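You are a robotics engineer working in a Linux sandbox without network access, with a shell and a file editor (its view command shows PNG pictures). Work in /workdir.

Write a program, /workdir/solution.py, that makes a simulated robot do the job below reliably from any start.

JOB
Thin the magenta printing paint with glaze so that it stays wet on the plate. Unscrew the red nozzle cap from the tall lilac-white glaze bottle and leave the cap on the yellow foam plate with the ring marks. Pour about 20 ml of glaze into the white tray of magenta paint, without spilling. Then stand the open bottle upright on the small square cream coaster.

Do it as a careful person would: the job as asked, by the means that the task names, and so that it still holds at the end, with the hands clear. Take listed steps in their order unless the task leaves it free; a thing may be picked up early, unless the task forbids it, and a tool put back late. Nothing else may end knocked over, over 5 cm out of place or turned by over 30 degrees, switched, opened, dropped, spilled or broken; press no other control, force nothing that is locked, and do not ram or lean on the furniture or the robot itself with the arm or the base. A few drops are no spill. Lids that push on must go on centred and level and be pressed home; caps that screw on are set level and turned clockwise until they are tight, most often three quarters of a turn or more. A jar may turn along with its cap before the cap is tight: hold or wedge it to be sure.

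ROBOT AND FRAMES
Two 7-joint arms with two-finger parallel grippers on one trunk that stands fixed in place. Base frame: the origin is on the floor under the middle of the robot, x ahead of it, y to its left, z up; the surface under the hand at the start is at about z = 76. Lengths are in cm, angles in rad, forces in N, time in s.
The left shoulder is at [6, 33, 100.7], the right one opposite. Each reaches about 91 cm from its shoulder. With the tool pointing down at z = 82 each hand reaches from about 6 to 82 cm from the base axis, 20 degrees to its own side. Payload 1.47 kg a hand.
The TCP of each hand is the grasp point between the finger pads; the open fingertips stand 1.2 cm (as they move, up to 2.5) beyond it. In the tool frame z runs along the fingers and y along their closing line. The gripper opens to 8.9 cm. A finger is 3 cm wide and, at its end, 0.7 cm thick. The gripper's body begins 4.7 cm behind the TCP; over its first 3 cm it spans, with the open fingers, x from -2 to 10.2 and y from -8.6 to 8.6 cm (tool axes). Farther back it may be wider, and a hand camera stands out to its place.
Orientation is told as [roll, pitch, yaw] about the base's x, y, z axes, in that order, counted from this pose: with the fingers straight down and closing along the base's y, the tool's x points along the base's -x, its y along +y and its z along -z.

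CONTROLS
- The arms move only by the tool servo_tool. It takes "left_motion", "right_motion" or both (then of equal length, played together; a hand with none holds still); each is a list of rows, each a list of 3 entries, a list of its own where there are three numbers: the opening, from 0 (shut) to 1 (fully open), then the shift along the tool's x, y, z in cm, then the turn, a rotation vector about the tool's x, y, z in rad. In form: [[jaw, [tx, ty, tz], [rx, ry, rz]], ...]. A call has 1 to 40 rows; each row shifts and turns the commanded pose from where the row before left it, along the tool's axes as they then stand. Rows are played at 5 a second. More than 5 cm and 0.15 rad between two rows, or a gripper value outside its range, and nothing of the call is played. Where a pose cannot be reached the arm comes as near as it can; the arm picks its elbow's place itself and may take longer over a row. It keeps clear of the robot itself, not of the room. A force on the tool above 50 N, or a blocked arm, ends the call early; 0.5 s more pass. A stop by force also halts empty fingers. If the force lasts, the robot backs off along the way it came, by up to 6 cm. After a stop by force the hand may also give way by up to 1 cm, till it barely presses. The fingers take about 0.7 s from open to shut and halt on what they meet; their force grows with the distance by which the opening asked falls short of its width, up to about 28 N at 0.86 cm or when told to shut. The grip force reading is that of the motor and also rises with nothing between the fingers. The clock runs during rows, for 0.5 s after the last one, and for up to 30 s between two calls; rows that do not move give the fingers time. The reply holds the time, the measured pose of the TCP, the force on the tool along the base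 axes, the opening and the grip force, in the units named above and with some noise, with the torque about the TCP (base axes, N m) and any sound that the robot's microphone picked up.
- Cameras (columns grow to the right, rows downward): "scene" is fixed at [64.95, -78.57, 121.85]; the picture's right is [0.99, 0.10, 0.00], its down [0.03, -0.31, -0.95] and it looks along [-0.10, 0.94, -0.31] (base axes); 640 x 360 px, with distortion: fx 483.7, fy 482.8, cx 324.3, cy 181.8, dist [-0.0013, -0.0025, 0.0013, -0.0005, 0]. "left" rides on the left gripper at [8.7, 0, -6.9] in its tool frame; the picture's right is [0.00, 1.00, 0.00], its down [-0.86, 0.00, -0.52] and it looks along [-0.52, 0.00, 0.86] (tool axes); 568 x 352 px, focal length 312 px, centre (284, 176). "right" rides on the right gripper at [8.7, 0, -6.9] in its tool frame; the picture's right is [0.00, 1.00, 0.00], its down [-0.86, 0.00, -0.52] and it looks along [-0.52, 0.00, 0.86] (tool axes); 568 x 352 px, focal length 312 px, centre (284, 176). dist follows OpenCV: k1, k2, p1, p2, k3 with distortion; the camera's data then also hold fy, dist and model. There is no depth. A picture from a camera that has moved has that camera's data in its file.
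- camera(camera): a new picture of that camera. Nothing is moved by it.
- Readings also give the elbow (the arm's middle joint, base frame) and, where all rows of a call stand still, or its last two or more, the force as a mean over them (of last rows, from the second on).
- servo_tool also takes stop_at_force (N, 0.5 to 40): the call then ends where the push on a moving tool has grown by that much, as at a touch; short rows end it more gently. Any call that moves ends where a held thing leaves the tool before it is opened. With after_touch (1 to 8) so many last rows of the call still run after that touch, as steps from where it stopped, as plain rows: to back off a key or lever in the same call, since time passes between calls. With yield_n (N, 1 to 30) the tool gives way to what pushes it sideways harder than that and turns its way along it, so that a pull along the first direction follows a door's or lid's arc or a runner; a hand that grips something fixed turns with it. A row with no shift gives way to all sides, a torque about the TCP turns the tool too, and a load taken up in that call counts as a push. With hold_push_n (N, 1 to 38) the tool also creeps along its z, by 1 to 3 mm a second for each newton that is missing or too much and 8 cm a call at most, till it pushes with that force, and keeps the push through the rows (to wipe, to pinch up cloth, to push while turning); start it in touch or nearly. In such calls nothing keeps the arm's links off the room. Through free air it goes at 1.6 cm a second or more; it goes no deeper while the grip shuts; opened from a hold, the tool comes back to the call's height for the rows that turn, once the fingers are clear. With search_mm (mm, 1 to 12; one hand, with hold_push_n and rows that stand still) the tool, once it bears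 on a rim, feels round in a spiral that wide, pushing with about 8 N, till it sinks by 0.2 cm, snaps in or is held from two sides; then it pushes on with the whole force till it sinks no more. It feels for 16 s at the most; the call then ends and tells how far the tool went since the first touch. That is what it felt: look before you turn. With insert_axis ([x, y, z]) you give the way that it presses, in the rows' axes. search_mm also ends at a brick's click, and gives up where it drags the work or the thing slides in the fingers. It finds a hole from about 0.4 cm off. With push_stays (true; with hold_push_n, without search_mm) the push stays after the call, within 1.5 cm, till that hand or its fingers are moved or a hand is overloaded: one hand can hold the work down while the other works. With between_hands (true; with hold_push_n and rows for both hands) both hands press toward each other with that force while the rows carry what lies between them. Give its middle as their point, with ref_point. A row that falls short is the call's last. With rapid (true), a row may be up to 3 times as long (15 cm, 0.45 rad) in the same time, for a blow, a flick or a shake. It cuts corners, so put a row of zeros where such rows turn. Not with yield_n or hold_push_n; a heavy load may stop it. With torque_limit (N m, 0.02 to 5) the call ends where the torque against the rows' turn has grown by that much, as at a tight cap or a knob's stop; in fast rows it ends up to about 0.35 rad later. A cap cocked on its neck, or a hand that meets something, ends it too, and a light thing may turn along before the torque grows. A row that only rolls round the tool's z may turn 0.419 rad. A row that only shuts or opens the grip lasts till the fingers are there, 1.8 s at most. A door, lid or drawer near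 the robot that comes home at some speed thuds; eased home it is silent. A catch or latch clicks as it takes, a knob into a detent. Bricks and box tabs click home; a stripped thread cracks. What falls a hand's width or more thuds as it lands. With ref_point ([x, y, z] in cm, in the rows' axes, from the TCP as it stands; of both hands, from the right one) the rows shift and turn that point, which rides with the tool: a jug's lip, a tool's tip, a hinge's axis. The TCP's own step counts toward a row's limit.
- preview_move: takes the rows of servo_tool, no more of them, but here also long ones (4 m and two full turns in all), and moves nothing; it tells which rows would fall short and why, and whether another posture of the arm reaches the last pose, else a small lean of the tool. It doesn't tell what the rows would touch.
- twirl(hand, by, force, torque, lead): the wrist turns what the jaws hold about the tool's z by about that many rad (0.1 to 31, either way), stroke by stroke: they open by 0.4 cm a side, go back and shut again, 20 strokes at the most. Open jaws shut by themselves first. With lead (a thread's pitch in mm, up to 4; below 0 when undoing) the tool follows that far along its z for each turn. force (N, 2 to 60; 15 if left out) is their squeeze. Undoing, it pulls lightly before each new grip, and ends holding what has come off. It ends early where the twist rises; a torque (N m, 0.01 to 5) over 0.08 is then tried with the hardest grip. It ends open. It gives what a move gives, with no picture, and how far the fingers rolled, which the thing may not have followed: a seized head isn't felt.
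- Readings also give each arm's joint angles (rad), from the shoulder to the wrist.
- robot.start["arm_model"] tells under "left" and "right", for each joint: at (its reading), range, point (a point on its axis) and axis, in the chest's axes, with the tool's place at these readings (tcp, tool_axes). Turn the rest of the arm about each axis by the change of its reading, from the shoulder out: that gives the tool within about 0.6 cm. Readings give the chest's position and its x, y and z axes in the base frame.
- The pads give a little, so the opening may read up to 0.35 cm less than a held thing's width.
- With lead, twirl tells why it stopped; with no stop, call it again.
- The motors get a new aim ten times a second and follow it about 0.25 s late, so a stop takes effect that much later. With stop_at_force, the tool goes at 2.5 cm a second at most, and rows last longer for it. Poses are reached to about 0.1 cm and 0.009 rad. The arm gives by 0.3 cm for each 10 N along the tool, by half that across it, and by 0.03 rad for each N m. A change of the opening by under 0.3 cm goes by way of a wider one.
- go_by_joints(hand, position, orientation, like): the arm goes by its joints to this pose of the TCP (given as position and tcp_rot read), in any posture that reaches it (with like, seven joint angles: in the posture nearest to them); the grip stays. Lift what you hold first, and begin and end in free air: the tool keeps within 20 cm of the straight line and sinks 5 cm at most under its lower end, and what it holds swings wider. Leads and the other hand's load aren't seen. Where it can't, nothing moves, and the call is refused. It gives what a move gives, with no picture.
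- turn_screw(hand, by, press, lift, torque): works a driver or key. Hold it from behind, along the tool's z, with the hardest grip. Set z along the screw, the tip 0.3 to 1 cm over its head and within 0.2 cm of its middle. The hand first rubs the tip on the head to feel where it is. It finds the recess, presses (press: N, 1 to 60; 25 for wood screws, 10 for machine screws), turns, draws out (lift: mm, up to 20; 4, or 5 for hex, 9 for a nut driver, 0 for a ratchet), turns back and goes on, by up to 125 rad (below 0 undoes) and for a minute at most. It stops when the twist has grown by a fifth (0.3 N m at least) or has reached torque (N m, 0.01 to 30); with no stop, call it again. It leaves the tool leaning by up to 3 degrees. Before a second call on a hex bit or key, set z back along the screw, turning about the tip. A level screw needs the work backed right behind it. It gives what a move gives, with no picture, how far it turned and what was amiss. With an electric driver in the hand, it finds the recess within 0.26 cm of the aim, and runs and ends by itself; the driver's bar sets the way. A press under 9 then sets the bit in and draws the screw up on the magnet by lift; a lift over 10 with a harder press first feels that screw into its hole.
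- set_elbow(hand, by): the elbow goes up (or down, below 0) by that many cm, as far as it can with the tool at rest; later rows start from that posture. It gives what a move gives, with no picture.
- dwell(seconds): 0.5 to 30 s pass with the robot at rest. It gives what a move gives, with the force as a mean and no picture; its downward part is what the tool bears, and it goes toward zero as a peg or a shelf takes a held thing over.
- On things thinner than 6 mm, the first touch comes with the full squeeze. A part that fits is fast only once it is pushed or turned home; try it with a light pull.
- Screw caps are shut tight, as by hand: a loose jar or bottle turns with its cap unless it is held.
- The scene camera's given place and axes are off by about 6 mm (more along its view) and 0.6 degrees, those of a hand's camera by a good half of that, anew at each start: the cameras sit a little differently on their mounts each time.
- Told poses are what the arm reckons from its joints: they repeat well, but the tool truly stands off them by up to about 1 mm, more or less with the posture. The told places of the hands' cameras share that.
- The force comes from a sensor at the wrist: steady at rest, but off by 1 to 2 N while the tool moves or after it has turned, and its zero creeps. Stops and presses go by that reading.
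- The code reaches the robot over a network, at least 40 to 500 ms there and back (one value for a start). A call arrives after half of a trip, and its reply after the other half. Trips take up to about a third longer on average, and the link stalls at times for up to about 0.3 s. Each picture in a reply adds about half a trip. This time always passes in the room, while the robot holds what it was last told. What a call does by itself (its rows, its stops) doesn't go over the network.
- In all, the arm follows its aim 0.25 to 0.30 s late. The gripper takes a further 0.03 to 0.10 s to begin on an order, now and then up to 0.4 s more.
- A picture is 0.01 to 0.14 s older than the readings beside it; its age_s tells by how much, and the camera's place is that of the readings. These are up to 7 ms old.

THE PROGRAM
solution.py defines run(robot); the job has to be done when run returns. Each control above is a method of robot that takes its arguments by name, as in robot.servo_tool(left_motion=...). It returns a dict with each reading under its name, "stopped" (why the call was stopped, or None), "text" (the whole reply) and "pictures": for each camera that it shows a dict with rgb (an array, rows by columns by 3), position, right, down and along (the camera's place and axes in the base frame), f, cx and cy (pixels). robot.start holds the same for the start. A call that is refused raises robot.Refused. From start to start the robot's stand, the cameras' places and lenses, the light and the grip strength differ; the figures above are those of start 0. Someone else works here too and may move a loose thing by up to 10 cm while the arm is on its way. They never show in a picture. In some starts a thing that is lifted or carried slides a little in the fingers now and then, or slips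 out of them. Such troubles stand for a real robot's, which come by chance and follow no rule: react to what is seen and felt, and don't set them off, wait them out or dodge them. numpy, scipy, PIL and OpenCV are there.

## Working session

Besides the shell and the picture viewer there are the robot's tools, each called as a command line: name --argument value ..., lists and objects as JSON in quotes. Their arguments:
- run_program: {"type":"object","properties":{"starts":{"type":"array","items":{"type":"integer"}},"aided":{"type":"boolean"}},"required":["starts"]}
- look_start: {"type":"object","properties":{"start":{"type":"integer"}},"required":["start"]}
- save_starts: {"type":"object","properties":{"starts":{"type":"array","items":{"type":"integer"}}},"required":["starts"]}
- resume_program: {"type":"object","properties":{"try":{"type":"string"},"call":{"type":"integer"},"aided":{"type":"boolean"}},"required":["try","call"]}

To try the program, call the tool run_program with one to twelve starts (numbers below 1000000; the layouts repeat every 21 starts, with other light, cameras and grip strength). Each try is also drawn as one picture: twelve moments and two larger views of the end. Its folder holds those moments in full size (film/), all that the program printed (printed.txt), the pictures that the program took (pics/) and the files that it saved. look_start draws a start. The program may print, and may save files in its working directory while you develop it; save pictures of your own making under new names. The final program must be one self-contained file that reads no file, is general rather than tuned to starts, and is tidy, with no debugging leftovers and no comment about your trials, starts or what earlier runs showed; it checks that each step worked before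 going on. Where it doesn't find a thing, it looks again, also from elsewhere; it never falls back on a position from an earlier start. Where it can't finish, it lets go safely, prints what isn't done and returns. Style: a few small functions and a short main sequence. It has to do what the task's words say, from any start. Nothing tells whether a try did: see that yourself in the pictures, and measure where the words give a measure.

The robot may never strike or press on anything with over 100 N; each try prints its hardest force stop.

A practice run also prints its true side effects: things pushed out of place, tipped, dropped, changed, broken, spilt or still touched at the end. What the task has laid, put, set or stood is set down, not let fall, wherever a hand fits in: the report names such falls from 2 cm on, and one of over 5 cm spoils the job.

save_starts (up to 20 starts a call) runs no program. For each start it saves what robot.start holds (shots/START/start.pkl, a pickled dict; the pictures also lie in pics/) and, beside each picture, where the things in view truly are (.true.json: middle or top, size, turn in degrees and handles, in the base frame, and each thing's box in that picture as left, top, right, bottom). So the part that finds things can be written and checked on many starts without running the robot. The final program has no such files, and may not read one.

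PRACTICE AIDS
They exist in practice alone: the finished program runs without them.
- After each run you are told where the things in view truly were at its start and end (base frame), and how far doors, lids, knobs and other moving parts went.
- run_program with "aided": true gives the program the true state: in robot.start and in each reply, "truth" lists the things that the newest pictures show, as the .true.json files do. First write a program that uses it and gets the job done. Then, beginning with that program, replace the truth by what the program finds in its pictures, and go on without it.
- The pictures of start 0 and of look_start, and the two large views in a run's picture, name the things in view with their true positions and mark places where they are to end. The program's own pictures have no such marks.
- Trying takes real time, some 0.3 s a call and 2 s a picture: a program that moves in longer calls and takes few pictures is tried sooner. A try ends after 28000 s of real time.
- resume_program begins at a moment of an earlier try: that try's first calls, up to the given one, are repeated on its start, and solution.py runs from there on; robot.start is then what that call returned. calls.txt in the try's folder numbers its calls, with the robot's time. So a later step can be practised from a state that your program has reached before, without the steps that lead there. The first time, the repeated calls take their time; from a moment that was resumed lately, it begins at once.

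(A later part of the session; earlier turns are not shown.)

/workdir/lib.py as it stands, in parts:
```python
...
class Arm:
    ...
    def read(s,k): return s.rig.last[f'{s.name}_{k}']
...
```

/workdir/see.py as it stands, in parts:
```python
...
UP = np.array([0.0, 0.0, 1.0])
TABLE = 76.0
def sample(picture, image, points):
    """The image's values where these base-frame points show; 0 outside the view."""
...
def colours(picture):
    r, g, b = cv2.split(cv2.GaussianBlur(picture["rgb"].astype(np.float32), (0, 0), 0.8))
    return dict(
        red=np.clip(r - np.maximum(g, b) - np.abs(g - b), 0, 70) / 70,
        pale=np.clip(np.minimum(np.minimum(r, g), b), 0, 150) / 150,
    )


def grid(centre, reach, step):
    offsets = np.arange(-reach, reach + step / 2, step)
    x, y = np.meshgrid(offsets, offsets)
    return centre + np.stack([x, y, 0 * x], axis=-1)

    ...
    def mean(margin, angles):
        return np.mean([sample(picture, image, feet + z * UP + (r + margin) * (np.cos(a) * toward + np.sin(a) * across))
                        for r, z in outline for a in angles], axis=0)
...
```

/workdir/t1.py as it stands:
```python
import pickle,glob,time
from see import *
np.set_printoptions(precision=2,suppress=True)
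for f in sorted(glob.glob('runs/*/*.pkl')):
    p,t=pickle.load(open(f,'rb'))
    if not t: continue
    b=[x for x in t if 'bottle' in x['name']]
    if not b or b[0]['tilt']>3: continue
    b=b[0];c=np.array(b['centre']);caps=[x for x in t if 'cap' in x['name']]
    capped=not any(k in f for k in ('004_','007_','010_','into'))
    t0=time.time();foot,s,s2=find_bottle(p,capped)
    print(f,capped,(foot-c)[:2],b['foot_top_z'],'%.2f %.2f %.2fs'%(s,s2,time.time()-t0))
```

View /tmp/m.png

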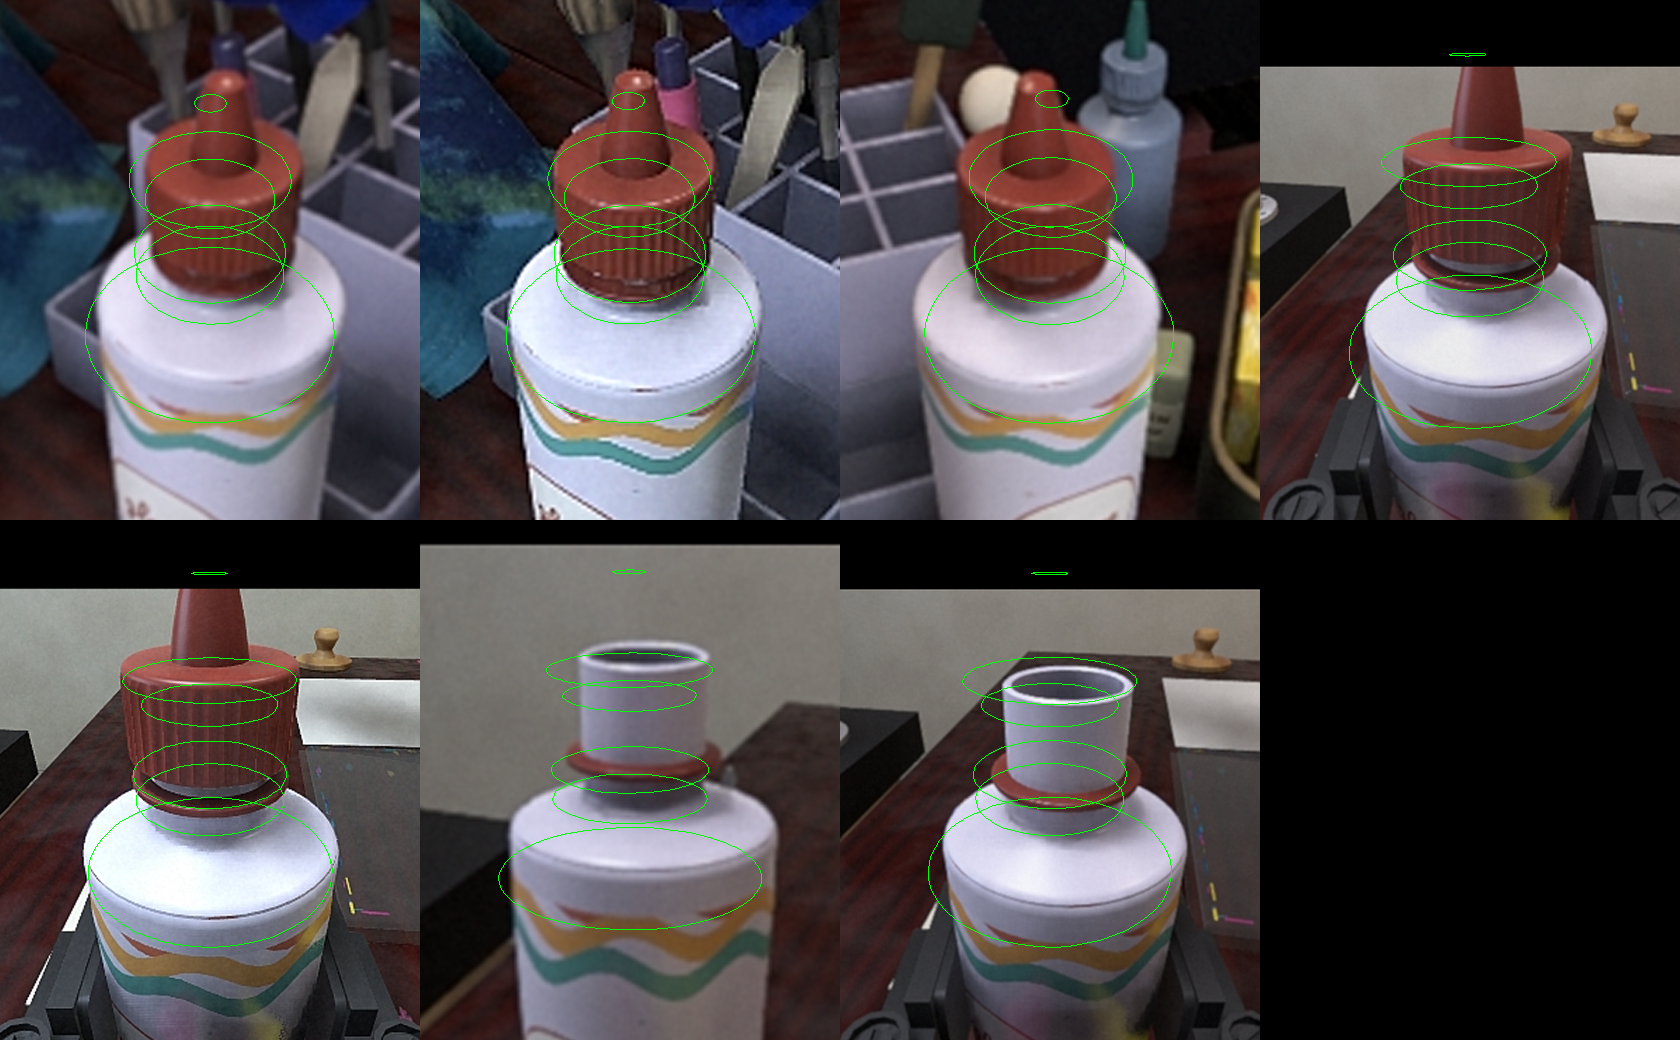

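```bash
cd /workdir && python3 - <<'EOF'
s=open('see.py').read()
s=s[:s.index('BODY =')]+'''
BODY = (2.4, 0.1, 14.8)
NECK = (1.07, 16.0, 17.4)
RING = (1.35, 15.85, 16.0)
CAP = (1.33, 15.85, 17.8)

def contrast(picture, image, feet, cylinder, margin):
    radius, low, high = cylinder
    toward = (picture["position"] - feet) * [1, 1, 0]
    toward /= np.linalg.norm(toward, axis=-1, keepdims=True) + 1e-6
    across = np.cross(UP, toward)
    outline = [(0.2, 0), (0.6, 0), (1.0, 0), (1.5, 0.1),(1.5, 0.3), (1.5, 0.5), (1.5, 0.7), (1.5, 0.95), (2.0, 1), (2.4, 1)]
    total = 0
    for angle, share in outline:
        centre = feet + (low + share * (high - low)) * UP
        for side in (-1, 1):
            out = np.cos(angle) * toward + side * np.sin(angle) * across
            total = total + sample(picture, image, centre + (radius - margin) * out)
            total = total - sample(picture, image, centre + (radius + margin) * out)
    return np.maximum(total / (2 * len(outline)), 0)

def bottle_score(picture, feet, capped, m):
    c=colours(picture)
    return np.sqrt(contrast(picture,c['red'],feet,CAP if capped else RING,m if capped else 0.15)*contrast(picture,c['pale'],feet,BODY,0.5))

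def find_bottle(picture,capped):
    foot=np.array([62,0,TABLE]);out=[]
    for reach,step,m in ((40,0.4,0.4),(1,0.05,0.2)):
        feet=grid(foot,reach,step);s=bottle_score(picture,feet,capped,m)
        foot=feet.reshape(-1,3)[s.argmax()]
        if reach>5: second=s[np.linalg.norm(feet-foot,axis=-1)>5].max();first=s.max()
    return foot,first,second
'''
open('see.py','w').write(s)
EOF
python3 t1.py
```

```text
runs/002_start0/at.pkl True [0.35 0.15] [76.0, 93.4] 0.41 0.16 0.09s
runs/002_start0/far_left.pkl True [0.85 0.05] [76.0, 93.4] 0.60 0.11 0.08s
runs/002_start0/far_right.pkl True [0.35 0.5 ] [76.0, 93.4] 0.52 0.09 0.08s
runs/002_start0/held.pkl True [ 3.  -1.7] [79.8, 97.3] 0.25 0.14 0.08s
runs/002_start0/near.pkl True [0.45 0.05] [76.0, 93.4] 0.66 0.11 0.08s
runs/003_start5/far_left.pkl True [ 1.15 -0.25] [76.0, 93.4] 0.49 0.12 0.08s
runs/003_start5/far_right.pkl True [0.75 0.5 ] [76.0, 93.4] 0.52 0.13 0.08s
runs/003_start5/hold.pkl True [-0.05  0.3 ] [76.0, 93.4] 0.26 0.11 0.08s
runs/003_start5/near.pkl True [0.35 0.3 ] [76.0, 93.4] 0.61 0.12 0.08s
runs/003_start5/top1.pkl True [ 0.15 -0.25] [76.0, 93.4] 0.35 0.11 0.08s
runs/003_start5/top2.pkl True [0.4 0.1] [76.0, 93.4] 0.30 0.15 0.08s
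runs/003_start5/top3.pkl True [-0.05  0.3 ] [76.0, 93.4] 0.49 0.14 0.08s
runs/003_start5/top4.pkl True [-0.1   0.25] [76.0, 93.4] 0.31 0.13 0.08s
runs/003_start5/top5.pkl True [-0.35  0.3 ] [76.0, 93.4] 0.31 0.13 0.08s
runs/004_start5/capdown.pkl False [-24.  -40.9] [76.0, 93.4] 0.00 0.00 0.08s
runs/004_start5/capleft.pkl False [ 7.55 -2.6 ] [76.0, 93.4] 0.06 0.00 0.08s
runs/004_start5/into.pkl False [  3.8 -11.3] [76.0, 93.4] 0.10 0.07 0.08s
runs/004_start5/into2.pkl False [  3.85 -11.2 ] [76.0, 93.4] 0.11 0.08 0.08s
runs/004_start5/open.pkl False [-0.05  0.35] [76.0, 93.4] 0.15 0.06 0.08s
runs/005_start4/far_right.pkl True [0.9 0.6] [76.0, 93.4] 0.51 0.11 0.08s
runs/005_start4/hold.pkl True [0.15 0.65] [76.0, 93.4] 0.28 0.12 0.08s
runs/005_start4/into.pkl False [ 0.65 -0.25] [76.0, 93.4] 0.14 0.11 0.08s
runs/005_start4/near.pkl True [0.6 0.3] [76.0, 93.4] 0.62 0.14 0.08s
runs/005_start4/top1.pkl True [-0.    0.95] [76.0, 93.4] 0.37 0.13 0.08s
runs/007_start4/into.pkl False [-2.5   9.55] [76.0, 93.4] 0.15 0.09 0.08s
runs/010_start4/after.pkl False [-0.    0.45] [76.0, 93.4] 0.24 0.10 0.08s
runs/010_start4/capleft.pkl False [-24.  -35.8] [76.0, 93.4] 0.00 0.00 0.08s
runs/010_start4/coast.pkl False [-0.1   0.85] [76.0, 93.4] 0.22 0.12 0.08s
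runs/010_start4/coast2.pkl False [ 2.3 -1. ] [78.7, 96.2] 0.09 0.07 0.08s
runs/010_start4/end.pkl False [-0.4   1.65] [76.3, 93.7] 0.28 0.14 0.08s
runs/010_start4/end2.pkl False [-0.2   0.85] [76.3, 93.7] 0.15 0.13 0.08s
runs/010_start4/end3.pkl False [-0.05  0.45] [76.3, 93.7] 0.10 0.07 0.08s
runs/010_start4/held.pkl False [0.2  0.65] [76.0, 93.4] 0.22 0.12 0.08s
runs/010_start4/overplate.pkl False [ 0.8  -0.35] [76.0, 93.4] 0.10 0.09 0.08s
runs/010_start4/rafter.pkl False [0.2 0.7] [76.0, 93.4] 0.23 0.11 0.08s
runs/010_start4/via.pkl False [0.05 0.4 ] [76.0, 93.4] 0.19 0.08 0.08s
```

```bash
cd /workdir && cat > sol.py <<'EOF'
"""Open the glaze bottle, thin the magenta paint with it and stand it on the coaster.

Lengths are in cm; headings, pitches and tilts in degrees.
"""
import cv2
import numpy as np
from scipy.spatial.transform import Rotation

UP = np.array([0.0, 0.0, 1.0])
TOOL_DOWN = np.diag([-1.0, 1.0, -1.0])
TABLE = 76.0
WORK_AREA = np.array([62.0, 0.0, TABLE])
BETWEEN_HANDS = np.array([45.0, 0.0, TABLE])

# The bottle's parts as cylinders: radius, then lower and upper end above its foot.
BODY = (2.4, 0.1, 14.9)
RING = (1.35, 15.95, 16.1)
CAP = (1.33, 16.0, 17.9)
MOUTH_RADIUS, MOUTH_HEIGHT = 1.1, 17.4

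HOLD_HEADING = 100
CARRY_HEIGHT = 3.5
GLAZE_ML = 20.0
PATCH_DEPTH = 0.8  # ml of glaze for each cm2 of the pale patch that it makes in the paint


class Trouble(Exception):
    """A step cannot be finished."""


class Slipped(Trouble):
    """A held thing has left the fingers."""


# ---------------------------------------------------------------- moving


def turn(rotation_vector):
    return Rotation.from_rotvec(rotation_vector).as_matrix()


def towards(heading):
    return np.array([np.cos(np.radians(heading)), np.sin(np.radians(heading)), 0.0])


def facing(heading, pitch):
    """Tool axes: fingers along the heading, pitched down, with the camera on top."""
    return Rotation.from_euler("yz", [pitch - 90, heading], degrees=True).as_matrix() @ np.diag([1.0, -1, -1])


def apart(a, b):
    """Distance as seen from above."""
    return np.linalg.norm((a - b)[..., :2], axis=-1)


class Arm:
    """One arm with its gripper and camera, driven by poses in the base frame."""

    def __init__(self, robot, name, readings):
        self.robot, self.name, self.readings = robot, name, readings
        self.side = 1 if name == "left" else -1
        self.jaw = 1.0

    def read(self, key):
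        return self.readings[f"{self.name}_{key}"]

    @property
    def place(self):
        return np.array(self.read("position"))

    @property
    def axes(self):
        return Rotation.from_euler("xyz", self.read("tcp_rot")).as_matrix() @ TOOL_DOWN

    @property
    def holding(self):
        return self.jaw == 0 and self.read("finger_gap") > 1.5

    def call(self, control, **arguments):
        """Use a control; tells why it stopped early, if it did."""
        reply = getattr(self.robot, control)(**arguments)
        self.readings.update(reply)
        return reply["stopped"]

    def look(self):
        return self.robot.camera(camera=self.name)["pictures"][self.name]

    def play(self, steps, **options):
        """Play (shift, turn) steps; tells whether they ended at a touch that was asked for."""
        rows = [[self.jaw, list(map(float, shift)), list(map(float, spin))] for shift, spin in steps]
        held = self.holding
        for first in range(0, len(rows), 40):
            stopped = self.call("servo_tool", **{f"{self.name}_motion": rows[first:first + 40]}, **options)
            if held and not self.holding:
                raise Slipped(f"the {self.name} hand is empty")
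            if stopped and "stop_at_force" not in options:
                raise Trouble(stopped)
            if stopped:
                return True
        return False

    def follow(self, poses, **options):
        poses = [(self.place, self.axes)] + poses
        touched = self.play([(a.T @ (q - p), Rotation.from_matrix(a.T @ b).as_rotvec())
                             for (p, a), (q, b) in zip(poses, poses[1:])], **options)
        if not touched and np.linalg.norm(self.place - poses[-1][0]) > 1.5:
            raise Trouble(f"the {self.name} hand cannot reach {poses[-1][0].round(1)}")
        return touched

    def move(self, place, axes=None, speed=13, **options):
        """Go straight to a pose, easing in and out."""
        start, start_axes = self.place, self.axes
        spin = np.zeros(3) if axes is None else Rotation.from_matrix(axes @ start_axes.T).as_rotvec()
        seconds = max(np.linalg.norm(place - start) / speed, np.linalg.norm(spin) / 0.48)
        times = np.linspace(0, 1, int(5 * seconds) + 3)[1:]
        return self.follow([(start + k * (place - start), turn(k * spin) @ start_axes)
                            for k in times ** 2 * (3 - 2 * times)], **options)

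    def roll(self, angle):
        rows = int(abs(angle) / 0.3) + 1
        self.play([([0, 0, 0], [0, 0, angle / rows])] * rows)

    def grip(self, gap):
        self.jaw = gap / 8.9
        self.play([([0, 0, 0], [0, 0, 0])] * 3)

    def lower(self, drop):
        """Set the held thing down on what lies about that far under it."""
        if not self.move(self.place - (drop + 1.5) * UP, speed=1.5, stop_at_force=4):
            raise Trouble("nothing was felt under the held thing")

    def swing(self, place, heading, pitch, posture):
        """Go to a pose given for the left arm (mirrored for the right), with the elbow up."""
        orientation = Rotation.from_matrix(facing(self.side * heading, pitch) @ TOOL_DOWN).as_euler("xyz")
        stopped = self.call("go_by_joints", hand=self.name, position=[place[0], self.side * place[1], place[2]],
                            orientation=orientation.tolist(), like=posture)
        if stopped:
            raise Trouble(stopped)

    def stand_by(self):
        """Wait aside, looking down on the near part of the table."""
        self.swing([44, 24, 108], -100, 35, [0, -0.2, -0.2, 2.15, 0.8, 1.6, -2.1])

    def look_out(self):
        """Face the far part of the table."""
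        self.swing([58, 24, 108], -50, 15, [-0.8, 0.55, 1.0, 2.3, 1.3, 0.4, -2.1])


# ---------------------------------------------------------------- seeing


def colour(picture, name):
    """How strongly each pixel shows the named colour."""
    r, g, b = cv2.split(cv2.GaussianBlur(picture["rgb"].astype(np.float32), (0, 0), 0.8))
    return {
        "red": np.clip((r - np.maximum(g, b) - abs(g - b)) / 70, 0, 1),
        "pale": np.minimum(np.minimum(r, g), b) / 200,
        "magenta": np.minimum(r - g, 3 * (b - g)) / (r + 40),
        "yellow": (np.minimum(r, g) - b) / (np.maximum(r, g) + 40),
        "bright": np.maximum(g, b) / 255,
        "glaze": g / (r + 1),
    }[name]


def grid(centre, reach, step):
    x, y = np.meshgrid(*[np.arange(-reach, reach + step / 2, step)] * 2)
    return centre + np.stack([x, y, 0 * x], axis=-1)


def sample(picture, image, points):
    """The image's values where a grid of base-frame points shows in it; 0 outside the view."""
    rays = points - picture["position"]
    depth = np.maximum(rays @ picture["along"], 1e-3)
    columns = picture["cx"] + picture["f"] * (rays @ picture["right"]) / depth
    rows = picture["cy"] + picture["f"] * (rays @ picture["down"]) / depth
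    columns, rows = np.clip([columns, rows], -9, 9999).astype(np.float32)
    return cv2.remap(image.astype(np.float32), columns, rows, cv2.INTER_LINEAR)


def outline(picture, name, feet, cylinder, margin):
    """For each foot, how clearly an upright cylinder of that colour is outlined above it."""
    image = colour(picture, name)
    radius, low, high = cylinder
    near = (picture["position"] - feet) * [1, 1, 0]
    near /= np.linalg.norm(near, axis=-1, keepdims=True) + 1e-6
    across = np.cross(UP, near)
    steps = []
    for angle, level in zip((0.2, 0.6, 1, 1.5, 1.5, 1.5, 1.5, 1.5, 2, 2.4), (0, 0, 0, 0.1, 0.3, 0.5, 0.7, 0.95, 1, 1)):
        centre = feet + (low + level * (high - low)) * UP
        for side in (-1, 1):
            out = np.cos(angle) * near + side * np.sin(angle) * across
            steps.append(sample(picture, image, centre + (radius - margin) * out)
                         - sample(picture, image, centre + (radius + margin) * out))
    return np.maximum(np.mean(steps, axis=0), 0)


def match_bottle(picture, feet, capped, margin):
    """Of these feet the one that best fits a pale body under a red cap or ring, and how well."""
    top = outline(picture, "red", feet, CAP, margin) if capped else outline(picture, "red", feet, RING, 0.15)
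    fit = np.sqrt(top * outline(picture, "pale", feet, BODY, 0.5))
    return feet.reshape(-1, 3)[fit.argmax()], fit.max()


def find_bottle(picture, capped, around, reach):
    foot, fit = match_bottle(picture, grid(around, reach, 0.4), capped, 0.4)
    if fit < (0.2 if capped else 0.13):
        return None
    return match_bottle(picture, grid(foot, 1, 0.05), capped, 0.2)[0]


def blobs(mask):
    mask = cv2.morphologyEx(mask.astype(np.uint8), cv2.MORPH_OPEN, cv2.getStructuringElement(cv2.MORPH_ELLIPSE, (7, 7)))
    return cv2.findContours(mask, cv2.RETR_EXTERNAL, cv2.CHAIN_APPROX_NONE)[0]


def find_rectangle(picture, name, height, size):
    """The middle of the flat rectangle of that colour and size (short side first)."""
    points = grid(WORK_AREA + height * UP, 45, 0.2)
    from_above = sample(picture, colour(picture, name), points)
    found, least = None, 0.35
    for level in np.arange(0.25, 0.9, 0.1):
        for blob in blobs(from_above > level):
            middle, sides, _ = cv2.minAreaRect(blob)
            misfit = np.abs(0.2 * np.sort(sides) / size - 1).sum() + 1 - cv2.contourArea(blob) / (np.prod(sides) + 1)
            if misfit < least:
                found, least = np.append(points[0, 0, :2] + 0.2 * np.array(middle), TABLE), misfit
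    return found


def find_tray(picture):
    return find_rectangle(picture, "magenta", 1.2, (7.7, 12.5))


def find_coaster(picture):
    return find_rectangle(picture, "pale", 0.3, (9.4, 9.4))


def find_room(picture, mask, margin, wish):
    """The table point nearest to the wish that has the mask all round it."""
    points = grid(wish, 30, 0.2)
    inside = cv2.medianBlur((sample(picture, mask, points) > 0.5).astype(np.uint8), 11)
    points = points[cv2.distanceTransform(inside, cv2.DIST_L2, 5) * 0.2 > margin]
    return points[apart(points, wish).argmin()] if len(points) else None


def find_bare_table(picture):
    bright = colour(picture, "bright")
    wood = np.median(sample(picture, bright, grid(BETWEEN_HANDS, 20, 0.5)))
    return find_room(picture, bright < wood + 0.18, 4.5, BETWEEN_HANDS)


def find_cap(picture, around, reach):
    """Where the loose cap stands or lies."""
    feet = grid(around, reach, 0.2)
    fit = outline(picture, "red", feet, (CAP[0], 0.3, 2.0), 0.5)
    return feet.reshape(-1, 3)[fit.argmax()] if fit.max() > 0.3 else None


def paint_map(picture, tray):
    """The paint's middle as seen from above, in mm steps: low for magenta, 1 for glaze."""
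    return sample(picture, colour(picture, "glaze"), grid(tray + 0.4 * UP, 4.5, 0.1))


def glaze_poured(before, now):
    """The ml in the pale patch that has spread from the middle of the paint."""
    paint = np.median(before)
    pale = now > np.maximum(before + 0.05, paint + 0.15 * (1 - paint))
    middle = (len(now) / 2, len(now) / 2)
    patches = [cv2.contourArea(blob) for blob in blobs(pale) if cv2.pointPolygonTest(blob, middle, True) > -15]
    return PATCH_DEPTH * max(patches, default=0) / 100


def search(arm, what, find, *hints):
    """Look for a thing, if need be from higher up and to either side."""
    place, axes = arm.place, arm.axes
    for rise, yaw in ((0, 0), (4, 0.3), (7, -0.3)):
        if rise:
            arm.move(place + rise * UP, turn(yaw * UP) @ axes)
        found = find(arm.look(), *hints)
        if found is not None:
            return found
    raise Trouble(f"{what} cannot be seen")


# ---------------------------------------------------------------- handling the bottle


class Bottle:
    """The bottle and the way it sits in the hand that holds it."""

    def __init__(self):
        self.capped = True
        self.arm = None
        self.spot = None

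    @property
    def foot(self):
        return self.arm.place + self.arm.axes @ self.offset

    def take(self, arm, foot, heading, pitch, height):
        """Close in from the side, looking at each stop, and grip the body at that height."""
        ahead, axes = towards(heading), facing(heading, pitch)
        arm.jaw = 1.0
        for _ in range(5):
            for back, above in ((11, 6), (5, 5), (0.7, 3)):
                arm.move(foot - back * ahead + (height + above) * UP, axes)
                expected, foot = foot, search(arm, "the bottle", find_bottle, self.capped, foot, 15)
                if apart(foot, expected) > 2:
                    arm.move(expected - 14 * ahead + (height + 10) * UP, axes)
                    break
            else:
                arm.move(foot - 0.6 * ahead + height * UP, axes, speed=6)
                arm.grip(0)
                if abs(arm.read("finger_gap") - 2 * BODY[0]) > 0.6:
                    raise Trouble("the fingers did not close on the bottle's body")
                self.arm, self.heading, self.pitch, self.height = arm, heading, pitch, height
                self.offset = axes.T @ (0.5 * ahead - height * UP)
                self.seen_at = self.sighted_height()
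                return
        raise Trouble("the bottle does not stay in its place")

    def sighted_height(self):
        """How far above its reckoned place the hand's camera shows the bottle."""
        feet = self.foot + np.arange(-5, 1.5, 0.05)[:, None, None] * UP
        return match_bottle(self.arm.look(), feet, self.capped, 0.2)[0][2] - self.foot[2]

    def lift(self):
        """Bring the foot to carrying height, making up for any slide in the fingers."""
        for _ in range(3):
            self.offset += self.arm.axes.T @ UP * (self.sighted_height() - self.seen_at)
            lacking = TABLE + CARRY_HEIGHT - self.foot[2]
            if lacking < 0.4:
                return
            self.arm.move(self.arm.place + lacking * UP, speed=6)
        raise Slipped("the bottle keeps sliding")

    def carry(self, goal, heading):
        """Bring the bottle over the goal in short legs; take it anew if it slips out."""
        for _ in range(3):
            try:
                self.lift()
                for legs in range(int(apart(goal, self.foot) / 14) + 1, 0, -1):
                    self.heading += (heading - self.heading) / legs
                    axes = facing(self.heading, self.pitch)
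                    self.arm.move(self.foot + (goal + CARRY_HEIGHT * UP - self.foot) / legs - axes @ self.offset, axes, 8)
                    self.lift()
                return
            except Slipped:
                arm, foot = self.arm, np.append(self.foot[:2], TABLE)
                self.release()
                self.take(arm, foot, self.heading, self.pitch, self.height)
        raise Trouble("the bottle keeps slipping")

    def set_down(self):
        self.arm.lower(self.foot[2] - TABLE)

    def release(self):
        arm, self.arm = self.arm, None
        arm.grip(8.9)
        arm.move(arm.place - 10 * towards(self.heading) + 5 * UP)

    def tilt(self, tray, angle):
        """Roll the bottle about the fingers to that angle, its lip kept over the tray's middle."""
        upright = facing(self.heading, self.pitch)
        lip = self.offset + upright.T @ (MOUTH_HEIGHT * UP + MOUTH_RADIUS * towards(self.heading - 90))
        height = -(upright @ self.offset)[2]
        now = Rotation.from_matrix(self.arm.axes @ upright.T).magnitude()
        poses = []
        for lean in np.linspace(now, np.radians(angle), int(abs(angle - np.degrees(now)) / 6) + 2)[1:]:
            axes = turn(lean * towards(self.heading)) @ upright
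            clear = max(CARRY_HEIGHT + height * np.cos(lean) + BODY[0] * np.sin(lean), 10.3)
            poses.append((np.append((tray - axes @ lip)[:2], TABLE + clear), axes))
        self.arm.follow(poses)


# ---------------------------------------------------------------- the job


def fetch_bottle(left, right, bottle):
    """Bring the bottle to where both hands reach it, and hold it there in the right one."""
    left.stand_by()
    right.look_out()
    foot = find_bottle(right.look(), True, WORK_AREA, 42)
    arm, other = right, left
    if foot is None or foot[1] > 1:
        arm, other = left, right
        right.stand_by()
        left.look_out()
        foot = search(left, "the bottle", find_bottle, True, WORK_AREA, 42)
    from_shoulder = np.degrees(np.arctan2(foot[1] - 33 * arm.side, foot[0] - 6))
    bottle.take(arm, foot, from_shoulder - 22 * arm.side, 16, 12)
    bottle.spot = search(other, "a free place on the table", find_bare_table)
    bottle.carry(bottle.spot, -arm.side * HOLD_HEADING)
    bottle.set_down()
    bottle.release()
    if arm is left:
        left.move(left.place + 10 * UP)
        left.stand_by()
    bottle.take(right, bottle.spot, HOLD_HEADING, 3, 10.5)


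def unscrew_cap(left, right, bottle):
    """Twist the cap off from above while the right hand keeps the bottle still."""
    for _ in range(3):
        left.jaw = 0.5
        left.move(bottle.foot + 25 * UP, facing(0, 90))
        # Two views from opposite sides cancel the error of the camera's mount.
        first = search(left, "the cap", find_bottle, True, bottle.foot, 2)
        left.roll(np.pi)
        second = search(left, "the cap", find_bottle, True, bottle.foot, 2)
        left.move((first + second) / 2 + (CAP[2] + 0.9) * UP, speed=6)
        left.call("twirl", hand="left", by=-20, force=25, torque=1.5, lead=-3)
        left.jaw = 0.0 if abs(left.read("finger_gap") - 2 * CAP[0]) < 0.35 else 0.5
        if left.move(left.place + 4 * UP, stop_at_force=15):
            left.grip(4.5)
            left.move(left.place + 4 * UP)
        left.roll(left.read("joint angles")[6] - 0.7)
        if left.holding:
            bottle.capped = False
            return
    raise Trouble("the cap does not come off")


def lay_cap(left, right, bottle):
    """Set the cap on the yellow plate, well inside its edge and clear of the right hand."""
    def find_plate(picture):
        return find_room(picture, colour(picture, "yellow") > 0.3, 4, wish)

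    spot = wish = bottle.spot + [16.5, 0, 0]
    for height in (18, 9):
        left.move(spot + height * UP, facing(0, 90))
        spot = search(left, "the yellow plate", find_plate)
    left.move(spot + 5.5 * UP, facing(0, 90))
    left.lower(2)
    left.grip(4.5)
    left.move(spot + 12 * UP)
    search(left, "the cap on the plate", find_cap, spot, 2)
    left.move(spot + [-1, 9, 26])
    left.jaw = 1.0
    left.move(np.array([44, 24, 108]), facing(-100, 35))


def aim_at_tray(left, bottle):
    """Lean the bottle over the tray, short of pouring, with the left camera watching the paint."""
    tray = search(left, "the magenta tray", find_tray_roughly)
    for _ in range(3):
        bottle.carry(tray, 90)
        left.move(tray + [5.5, 12, 9], facing(-115, 5))
        bottle.tilt(tray, 55)
        expected, tray = tray, search(left, "the magenta tray", find_tray)
        if apart(tray, expected) < 3:
            return tray
        bottle.tilt(expected, 0)
        left.move(left.place + [0, 15, 15])
    raise Trouble("the tray does not stay in its place")
EOF
cat > t3.py <<'EOF'
import pickle,glob,json
from sol import *
np.set_printoptions(precision=1,suppress=True)
for s in range(20):
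    st=pickle.load(open(f'shots/{s}/start.pkl','rb'))
    y0=3.3 if s in(0,3,6) else -6.7 if s in (1,4,7,9) else -1.7
    o=[]
    for c in('left','right'):
        p=st['pictures'][c]
        t=find_tray(p);k=find_coaster(p);b=find_bare_table(p);y=find_room(p,colour(p,'yellow')>0.3,4,np.array([61.5,y0+1.5,76]))
        o+=[None if t is None else (t-[40,y0-11.3,0])[:2],None if k is None else (k-[40,y0+11.7,0])[:2],None if b is None else (b-[0,y0,0])[:2],None if y is None else (y-[0,y0,0])[:2],'|']
    print(s,*o)
for f in sorted(glob.glob('runs/0[01][089]*/*.pkl')):
    p,_=pickle.load(open(f,'rb'));print(f,find_tray(p),find_coaster(p))
EOF
python3 t3.py
```

```text
0 [-0.1 -0.1] [-0.3 -0.1] [45.8 -0.7] [61.5  1.5] | [0. 0.] [-0.1  0.1] [46.6  0.5] [61.5  1.5] |
1 [-0.3 -0.4] [-0.5 -0.3] [46.   2.7] [61.5  1.5] | [-0.2 -0.2] [-0.3 -0.3] [46.2  2.9] [61.5  1.5] |
2 [-0.6 -0.6] [-0.7 -0.5] [45.   1.7] [61.5  1.5] | [-0.1 -0.3] [-0.2 -0.5] [45.   1.7] [61.5  1.5] |
3 [0.4 0.1] [0.3 0.1] [45.2 -0.1] [61.5  1.5] | [-0.3  0.1] None [46.2  0.9] [61.5  1.5] |
4 [0.7 0. ] [0.7 0. ] [47.   3.1] [61.5  1.5] | [-0.4  0.2] [-0.5 -0.1] [46.2  3.3] [61.5  1.5] |
5 [-0.6 -0.9] [-0.7 -0.3] [45.   1.7] [61.5  1.5] | [-0.6  0.1] [-0.5  0.1] [45.   1.7] [61.5  1.5] |
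6 [-0.1 -1. ] [-0.1 -0.3] [45.8 -1.3] [61.5  1.5] | [-0.8 -0.2] [-0.9 -0.1] [45.8  0.1] [61.5  1.5] |
7 [ 0.1 -0.3] [ 0.1 -0.2] [46.6  2.9] [61.5  1.5] | [ 0.2 -0.5] [ 0.3 -0.5] [46.8  2.9] [61.5  1.5] |
8 [-0.1  0.1] [-0.1  0.3] [45.   1.7] [61.5  1.5] | [-0.2  0.1] [-0.3 -0.1] [45.   1.7] [61.5  1.5] |
9 [0.6 0.1] [0.5 0.1] [46.2  2.9] [61.5  1.5] | [ 0.7 -0.3] [ 0.7 -0.3] [46.2  2.5] [61.5  1.5] |
10 [-0.6 -0.4] [-0.7 -0.3] [45.   1.7] [61.5  1.5] | [-0.2  0.2] [-0.5  0.1] [45.   1.7] [61.5  1.5] |
11 [-0.3 -0.3] [-0.4 -0.1] [45.   1.7] [61.5  1.5] | [-0.5 -0.2] [-0.5 -0.3] [45.   1.7] [61.5  1.5] |
12 [0.2 0. ] [ 0.1 -0.1] [45.   1.7] [61.5  1.5] | [0.2 0. ] [0.1 0.1] [45.   1.7] [61.5  1.5] |
13 [0.3 0.2] [ 0.1 -0.1] [45.   1.7] [61.5  1.5] | [0.2 0.3] [0.3 0.1] [45.   1.7] [61.5  1.5] |
14 [ 0.8 -0.5] [ 0.7 -0.3] [45.   1.7] [61.5  1.5] | [-0.  -0.8] [ 0.1 -0.9] [45.   1.7] [61.5  1.5] |
15 [ 0.  -0.2] [ 0.1 -0.1] [45.   1.7] [61.5  1.5] | [ 0.2 -0.4] [ 0.1 -0.6] [45.   1.7] [61.5  1.5] |
16 None [ 0.1 -0.1] [45.   1.7] [61.5  1.5] | [-0.4  0.2] [-0.5  0.5] [45.   1.7] [61.5  1.5] |
17 [-0.1 -0.1] [-0.1 -0.1] [45.   1.7] [61.5  1.5] | [ 0.2 -0.2] [ 0.3 -0.1] [45.   1.7] [61.5  1.5] |
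18 None [-0.3  0.3] [45.   1.7] [61.5  1.5] | [0.  0.2] [-0.1  0.1] [45.   1.7] [61.5  1.5] |
19 None [-0.1 -0.1] [45.   1.7] [61.5  1.5] | [-0.1  0.2] [-0.3  0.3] [45.   1.7] [61.5  1.5] |
runs/008_start4/a0.pkl [ 40.1 -17.6  76. ] [ 55.6 -18.2  76. ]
runs/008_start4/b0.pkl [ 40.1 -17.6  76. ] [ 55.6 -18.2  76. ]
runs/008_start4/b1.pkl [ 40.1 -17.6  76. ] None
runs/008_start4/b2.pkl [ 40.2 -17.7  76. ] None
runs/008_start4/b3.pkl [ 40.3 -17.7  76. ] [ 55.6 -18.2  76. ]
runs/008_start4/b4.pkl [ 40.3 -17.7  76. ] [ 55.6 -18.2  76. ]
runs/008_start4/b5.pkl [ 40.3 -17.7  76. ] [ 55.6 -18.2  76. ]
runs/008_start4/c0.pkl [ 40.4 -17.6  76. ] [ 55.6 -18.2  76. ]
runs/008_start4/c1.pkl [ 40.4 -17.6  76. ] [ 55.6 -18.2  76. ]
runs/008_start4/c2.pkl [ 40.3 -17.7  76. ] [ 55.6 -18.2  76. ]
runs/008_start4/c3.pkl [ 40.3 -17.7  76. ] [ 55.6 -18.2  76. ]
runs/008_start4/c4.pkl [ 40.3 -17.7  76. ] [ 55.6 -18.2  76. ]
runs/008_start4/c5.pkl [ 40.4 -17.7  76. ] None
runs/008_start4/c6.pkl [ 40.4 -17.7  76. ] [ 55.6 -18.2  76. ]
runs/008_start4/d0.pkl [ 40.4 -17.7  76. ] [ 55.6 -18.2  76. ]
runs/008_start4/d1.pkl [ 40.4 -17.8  76. ] [ 55.6 -18.2  76. ]
runs/008_start4/d2.pkl [ 40.4 -17.8  76. ] [ 55.6 -18.2  76. ]
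runs/008_start4/d3.pkl [ 40.5 -17.8  76. ] [ 55.6 -18.2  76. ]
runs/008_start4/d4.pkl None [ 55.6 -18.2  76. ]
runs/008_start4/d5.pkl None [ 55.6 -18.2  76. ]
runs/008_start4/e.pkl [ 40.5 -17.8  76. ] [ 55.6 -18.2  76. ]
runs/008_start4/p36.pkl [ 40.1 -17.6  76. ] [ 56.1 -39.3  76. ]
runs/009_start4/a0.pkl [ 40.2 -17.6  76. ] None
runs/009_start4/b0.pkl [ 40.2 -17.6  76. ] None
runs/009_start4/b1.pkl [ 40.2 -17.6  76. ] None
runs/009_start4/b2.pkl [ 40.1 -17.6  76. ] None
runs/009_start4/b3.pkl [ 40.1 -17.6  76. ] None
runs/009_start4/b4.pkl [ 40.1 -17.6  76. ] None
runs/009_start4/b5.pkl [ 40.2 -17.7  76. ] None
runs/009_start4/b6.pkl [ 40.1 -17.7  76. ] None
runs/009_start4/b7.pkl [ 40.1 -17.7  76. ] None
runs/009_start4/c.pkl [ 40.1 -17.7  76. ] None
runs/009_start4/in14.pkl None [44.9 -7.5 76. ]
runs/009_start4/in21.pkl None None
runs/009_start4/in28.pkl None None
runs/009_start4/out14.pkl None [44.7 -7.6 76. ]
runs/009_start4/out21.pkl None None
runs/009_start4/out28.pkl None None
runs/010_start4/a0.pkl [ 40.2 -17.7  76. ] None
runs/010_start4/after.pkl None [40.1  5.1 76. ]
runs/010_start4/b0.pkl [ 40.2 -17.7  76. ] None
runs/010_start4/b1.pkl [ 40.2 -17.7  76. ] None
runs/010_start4/b2.pkl [ 40.1 -17.6  76. ] None
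runs/010_start4/b3.pkl [ 40.1 -17.6  76. ] None
runs/010_start4/b4.pkl [ 40.2 -17.7  76. ] None
runs/010_start4/b5.pkl [ 40.2 -17.7  76. ] None
runs/010_start4/b6.pkl [ 40.2 -17.8  76. ] None
runs/010_start4/c0.pkl [ 40.1 -17.8  76. ] None
runs/010_start4/c1.pkl [ 40.1 -17.8  76. ] None
runs/010_start4/capleft.pkl None None
runs/010_start4/coast.pkl None [40.2  5.5 76. ]
runs/010_start4/coast2.pkl None None
runs/010_start4/end.pkl None None
runs/010_start4/end2.pkl None None
runs/010_start4/end3.pkl [ 40.3 -17.2  76. ] None
runs/010_start4/held.pkl None None
runs/010_start4/overplate.pkl None [39.7  4.9 76. ]
runs/010_start4/r70.pkl None [39.8  5.2 76. ]
runs/010_start4/rafter.pkl None None
runs/010_start4/via.pkl None [40.3  5.2 76. ]
```

```bash
cd /workdir && python3 - <<'EOF'
s=open('sol.py').read()
s=s[:s.index('def aim_at_tray')]+'''def aim_at_tray(left, bottle):
    """Put the leaning bottle's lip over the tray, with the left camera close by the paint."""
    for _ in range(3):
        expected = search(left, "the magenta tray", find_tray)
        bottle.arm.move(*bottle.leaning(expected, DRY_TILT))
        left.move(expected + [5.5, 12, 9], facing(-115, 5))
        tray = find_tray(left.look())
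        if tray is not None and apart(tray, expected) < 2.5:
            bottle.arm.move(*bottle.leaning(tray, DRY_TILT), speed=4)
            return tray
        left.draw_back()
    raise Trouble("the tray does not stay in view")


def pour_glaze(left, bottle, tray):
    """Tilt little by little until the pale patch in the paint holds the amount asked for."""
    bottle.carry(tray, 90)
    bottle.tilt(DRY_TILT)
    tray = aim_at_tray(left, bottle)
    before = paint_map(left.look(), tray)
    angle, poured, gain = DRY_TILT, 0.0, 0.0
    while poured + 0.85 * gain < GLAZE_ML:
        if poured == 0:
            angle += max((84 - angle) / 3, 1.5)
        elif gain < 2.5:
            angle += 0.8
        if angle > 100:
            raise Trouble("too little glaze is seen to come")
        bottle.tilt(angle)
        picture = left.look()
        seen = find_tray(picture)
        if seen is None or apart(seen, tray) > 1.5:
            bottle.tilt(DRY_TILT)
            left.draw_back()
            tray, gain = aim_at_tray(left, bottle), 0.0
        else:
            gain = max(glaze_poured(before, paint_map(picture, tray)) - poured, 0)
            poured += gain
    bottle.tilt(DRY_TILT)
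    print(f"Poured about {glaze_poured(before, paint_map(left.look(), tray)):.0f} ml.")
    left.draw_back()
    bottle.tilt(0)


def stand_on_coaster(left, right, bottle):
    for _ in range(3):
        bottle.carry(bottle.spot, HOLD_HEADING)
        coaster = search(left, "the coaster", find_coaster)
        bottle.carry(coaster, HOLD_HEADING)
        bottle.set_down()
        if shows_coaster(left.look(), coaster):
            bottle.release()
            search(right, "the bottle on the coaster", find_bottle, False, coaster + 0.3 * UP, 2.4)
            right.move(right.place + [2, -10, 12])
            return
    raise Trouble("the coaster does not stay in its place")


def let_go(left, right, bottle):
    """Put down whatever is held, on the free place if it can be reached, and clear the hands."""
    print("LETGO")


def run(robot):
    readings = dict(robot.start)
    left, right, bottle = Arm(robot, "left", readings), Arm(robot, "right", readings), Bottle()
    to_do = ["unscrew the cap", "leave the cap on the plate", "pour the glaze", "stand the bottle on the coaster"]
    try:
        tray = search(right, "the magenta tray", find_tray)
        fetch_bottle(left, right, bottle)
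        unscrew_cap(left, right, bottle)
        to_do.pop(0)
        lay_cap(left, right, bottle)
        to_do.pop(0)
        pour_glaze(left, bottle, tray)
        to_do.pop(0)
        stand_on_coaster(left, right, bottle)
    except (Trouble, robot.Refused) as reason:
        print(f"Stopped: {reason}. Not done: {', '.join(to_do)}.")
        let_go(left, right, bottle)
'''
a=s.index('    def tilt(self');b=s.index('# ---------------------------------------------------------------- the job')
s=s[:a]+'''    @property
    def lip(self):
        """The pouring side of the mouth, in the tool's axes."""
        upright = facing(self.heading, self.pitch)
        return self.offset + upright.T @ (MOUTH_HEIGHT * UP + MOUTH_RADIUS * towards(self.heading - 90))

    def leaning(self, target, angle):
        """The hand's pose for that tilt, with the lip over the target and foot and hand above a tray's rim."""
        upright, lean = facing(self.heading, self.pitch), np.radians(angle)
        axes = turn(lean * towards(self.heading)) @ upright
        height = max(CARRY_HEIGHT - (axes @ self.offset)[2] + BODY[0] * np.sin(lean), 10.3)
        return np.append((target - axes @ self.lip)[:2], TABLE + height), axes

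    def tilt(self, angle):
        """Roll the bottle about the fingers to that tilt, its lip staying over the same point."""
        arm = self.arm
        target = arm.place + arm.axes @ self.lip
        now = np.degrees(Rotation.from_matrix(arm.axes @ facing(self.heading, self.pitch).T).magnitude())
        arm.follow([self.leaning(target, step) for step in np.linspace(now, angle, int(abs(angle - now) / 6) + 2)[1:]])


'''+s[b:]
s=s.replace('''    left.jaw = 1.0
    left.move(np.array([44, 24, 108]), facing(-100, 35))
''','''    left.draw_back()
''').replace('''    def look_out(self):''','''    def draw_back(self):
        """Go straight to where stand_by goes, with open fingers."""
        self.jaw = 1.0
        self.move(np.array([44, 24 * self.side, 108]), facing(-100 * self.side, 35), speed=16)

    def look_out(self):''').replace('CARRY_HEIGHT = 3.5\n','CARRY_HEIGHT = 3.5\nDRY_TILT = 55\n')
s=s.replace('''def find_room(''','''def shows_coaster(picture, middle):
    """Whether the coaster still shows on both sides of the bottle that stands there, and before it."""
    near = np.degrees(np.arctan2(*(picture["position"] - middle)[1::-1]))
    ring = np.array([[middle + 3.9 * towards(near + angle) + 0.3 * UP for angle in range(-70, 71, 10)]])
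    return np.mean(sample(picture, colour(picture, "pale"), ring) > 0.35) > 0.85


def find_room(''').replace('''find_rectangle(picture, "pale", 0.3''','''find_rectangle(picture, "cream", 0.3''').replace('''        "magenta":''','''        "cream": (2 * np.minimum(np.minimum(r, g), b) - np.maximum(r, g)) / 200,
        "magenta":''')
open('sol.py','w').write(s)
EOF
cat > dev.py <<'EOF'


# ======== development instrumentation ========
import pickle, time, sys, traceback
np.set_printoptions(precision=2, suppress=True, linewidth=170)
class Spy:
    def __init__(s, robot):
        s.r = robot; s.start = robot.start; s.Refused = robot.Refused; s.n = 0; s.t0 = time.time(); s.log = open('log.txt', 'w'); s.quiet = False
    def say(s, *a):
        print(*a, file=s.log, flush=True)
    def __getattr__(s, name):
        def f(**kw):
            r = getattr(s.r, name)(**kw); s.n += 1
            who = '>'.join(x.name for x in traceback.extract_stack()[:-1] if x.filename.endswith('solution.py') and x.name not in ('run', 'call', 'play', 'follow', 'look', 'g'))
            if name == 'camera':
                c = kw['camera']; pickle.dump((r['pictures'][c], r.get('truth'), who), open('%03d_%s.pkl' % (s.n, c), 'wb'))
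                tb = [(x['name'], x['centre'], x['tilt']) for x in r.get('truth') or [] if 'bottle' in x['name'] or 'cap' in x['name']]
                s.say(s.n, '[%d]' % (time.time() - s.t0), who, 'LOOK', c, tb)
            elif not s.quiet:
                h = kw.get('hand') or ('left' if 'left_motion' in kw else 'right')
                extra = [l for l in r['text'].split('\n') if not l.startswith(('left', 'right', 'chest', 'time_s'))]
                s.say(s.n, '[%d]' % (time.time() - s.t0), who, h, r.get('time_s'), *[r.get(h + '_' + k) for k in ('position', 'contact_force', 'finger_gap', 'joint angles')], *extra)
            return r
        return f
def traced(name):
    f = globals()[name]
    def g(*a):
        o = f(*a); SPY.say('     ', name, o); return o
    globals()[name] = g
for _n in ('match_bottle', 'find_tray', 'find_coaster', 'find_room', 'find_cap', 'glaze_poured', 'shows_coaster'): traced(_n)
def weigh(bottle, n):
    a = bottle.arm; u = a.axes.T @ UP; F = []; o = 5.5 / 8.9; SPY.quiet = True
    def row(j, dz): return [j, (u * dz).tolist(), [0, 0, 0]]
    load = [row(0, 0), row(0, .16), row(0, .02), row(0, .02)] + [row(0, 0)] * 6
    for i in range(n):
        a.call('servo_tool', right_motion=([row(o, -.2), row(o, 0)] if i else []) + load); A = a.read('mean force')[2]
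        a.call('servo_tool', right_motion=[row(o, 0)]); B0 = a.read('contact_force')[2]
        a.call('dwell', seconds=0.6); F.append([A, B0, a.read('mean force')[2]])
    a.call('servo_tool', right_motion=[row(o, -.2), row(o, 0), row(0, 0), row(0, 0)]); SPY.quiet = False
    F = np.array(F); d = F[:, 2] * .75 + F[:, 1] * .25 - F[:, 0]
    SPY.say('WEIGH', F.T); print('WEIGH %.3f +- %.3f' % (d.mean(), d.std() / np.sqrt(n - 1))); return d.mean()
_pour = pour_glaze
def pour_glaze(left, bottle, tray):
    if MODE == 'dry':
        bottle.carry(tray, 90); return
    if MODE == 'weigh': w = weigh(bottle, 16)
    _pour(left, bottle, tray)
    if MODE == 'weigh':
        bottle.carry(bottle.spot, HOLD_HEADING); bottle.set_down(); bottle.arm.grip(5.5); bottle.arm.grip(0)
        print('GRAMS %.1f' % ((w - weigh(bottle, 16)) / 0.00981))
_run = run
def run(robot):
    global SPY
    SPY = Spy(robot); _run(SPY); print('REAL', int(time.time() - SPY.t0))
EOF
cat > mk.sh <<'EOF'
(cat sol.py dev.py; echo "MODE='$1'") > solution.py; python3 -c "import solution"; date
EOF
sh mk.sh dry
```

```text
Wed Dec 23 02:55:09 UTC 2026
```

run_program --starts '[3]' --aided true

```text
start 3: the program ran to its end; ended at 145 s after 83 calls; force stops 0; side effects: none; picture: runs/011_start3/film.png
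truly, at the start (base frame, cm): glaze bottle middle [87.7, 3.3, 84.7], turned -86.0 degrees; paint tray middle [40.0, -8.0, 77.0], turned -90.0 degrees; blank pulpboard coaster middle [40.0, 15.0, 76.1], turned -90.0 degrees; paint tray middle [55.5, -23.5, 77.0], turned -88.0 degrees; craft foam plate middle [58.6, -1.2, 76.3], turned -90.0 degrees
truly, at the end (base frame, cm): glaze bottle middle [39.7, 14.6, 85.0], turned -147.0 degrees; paint tray middle [40.0, -8.0, 77.0], turned -90.0 degrees; blank pulpboard coaster middle [40.0, 15.0, 76.1], turned -90.0 degrees; craft foam plate middle [58.6, -1.2, 76.3], turned -90.0 degrees; nozzle cap middle [61.6, 4.3, 78.2], turned 32.0 degrees; paint tray middle [55.5, -23.5, 77.0], turned -88.0 degrees; gel printing plate middle [61.7, 29.5, 76.6], turned -90.0 degrees
truly, parts that move: brayer roller turns from 0 (shut) to 360 (open) degrees: 0 at the start, 0 to 0 on the way, 0 at the end
REAL 314
```

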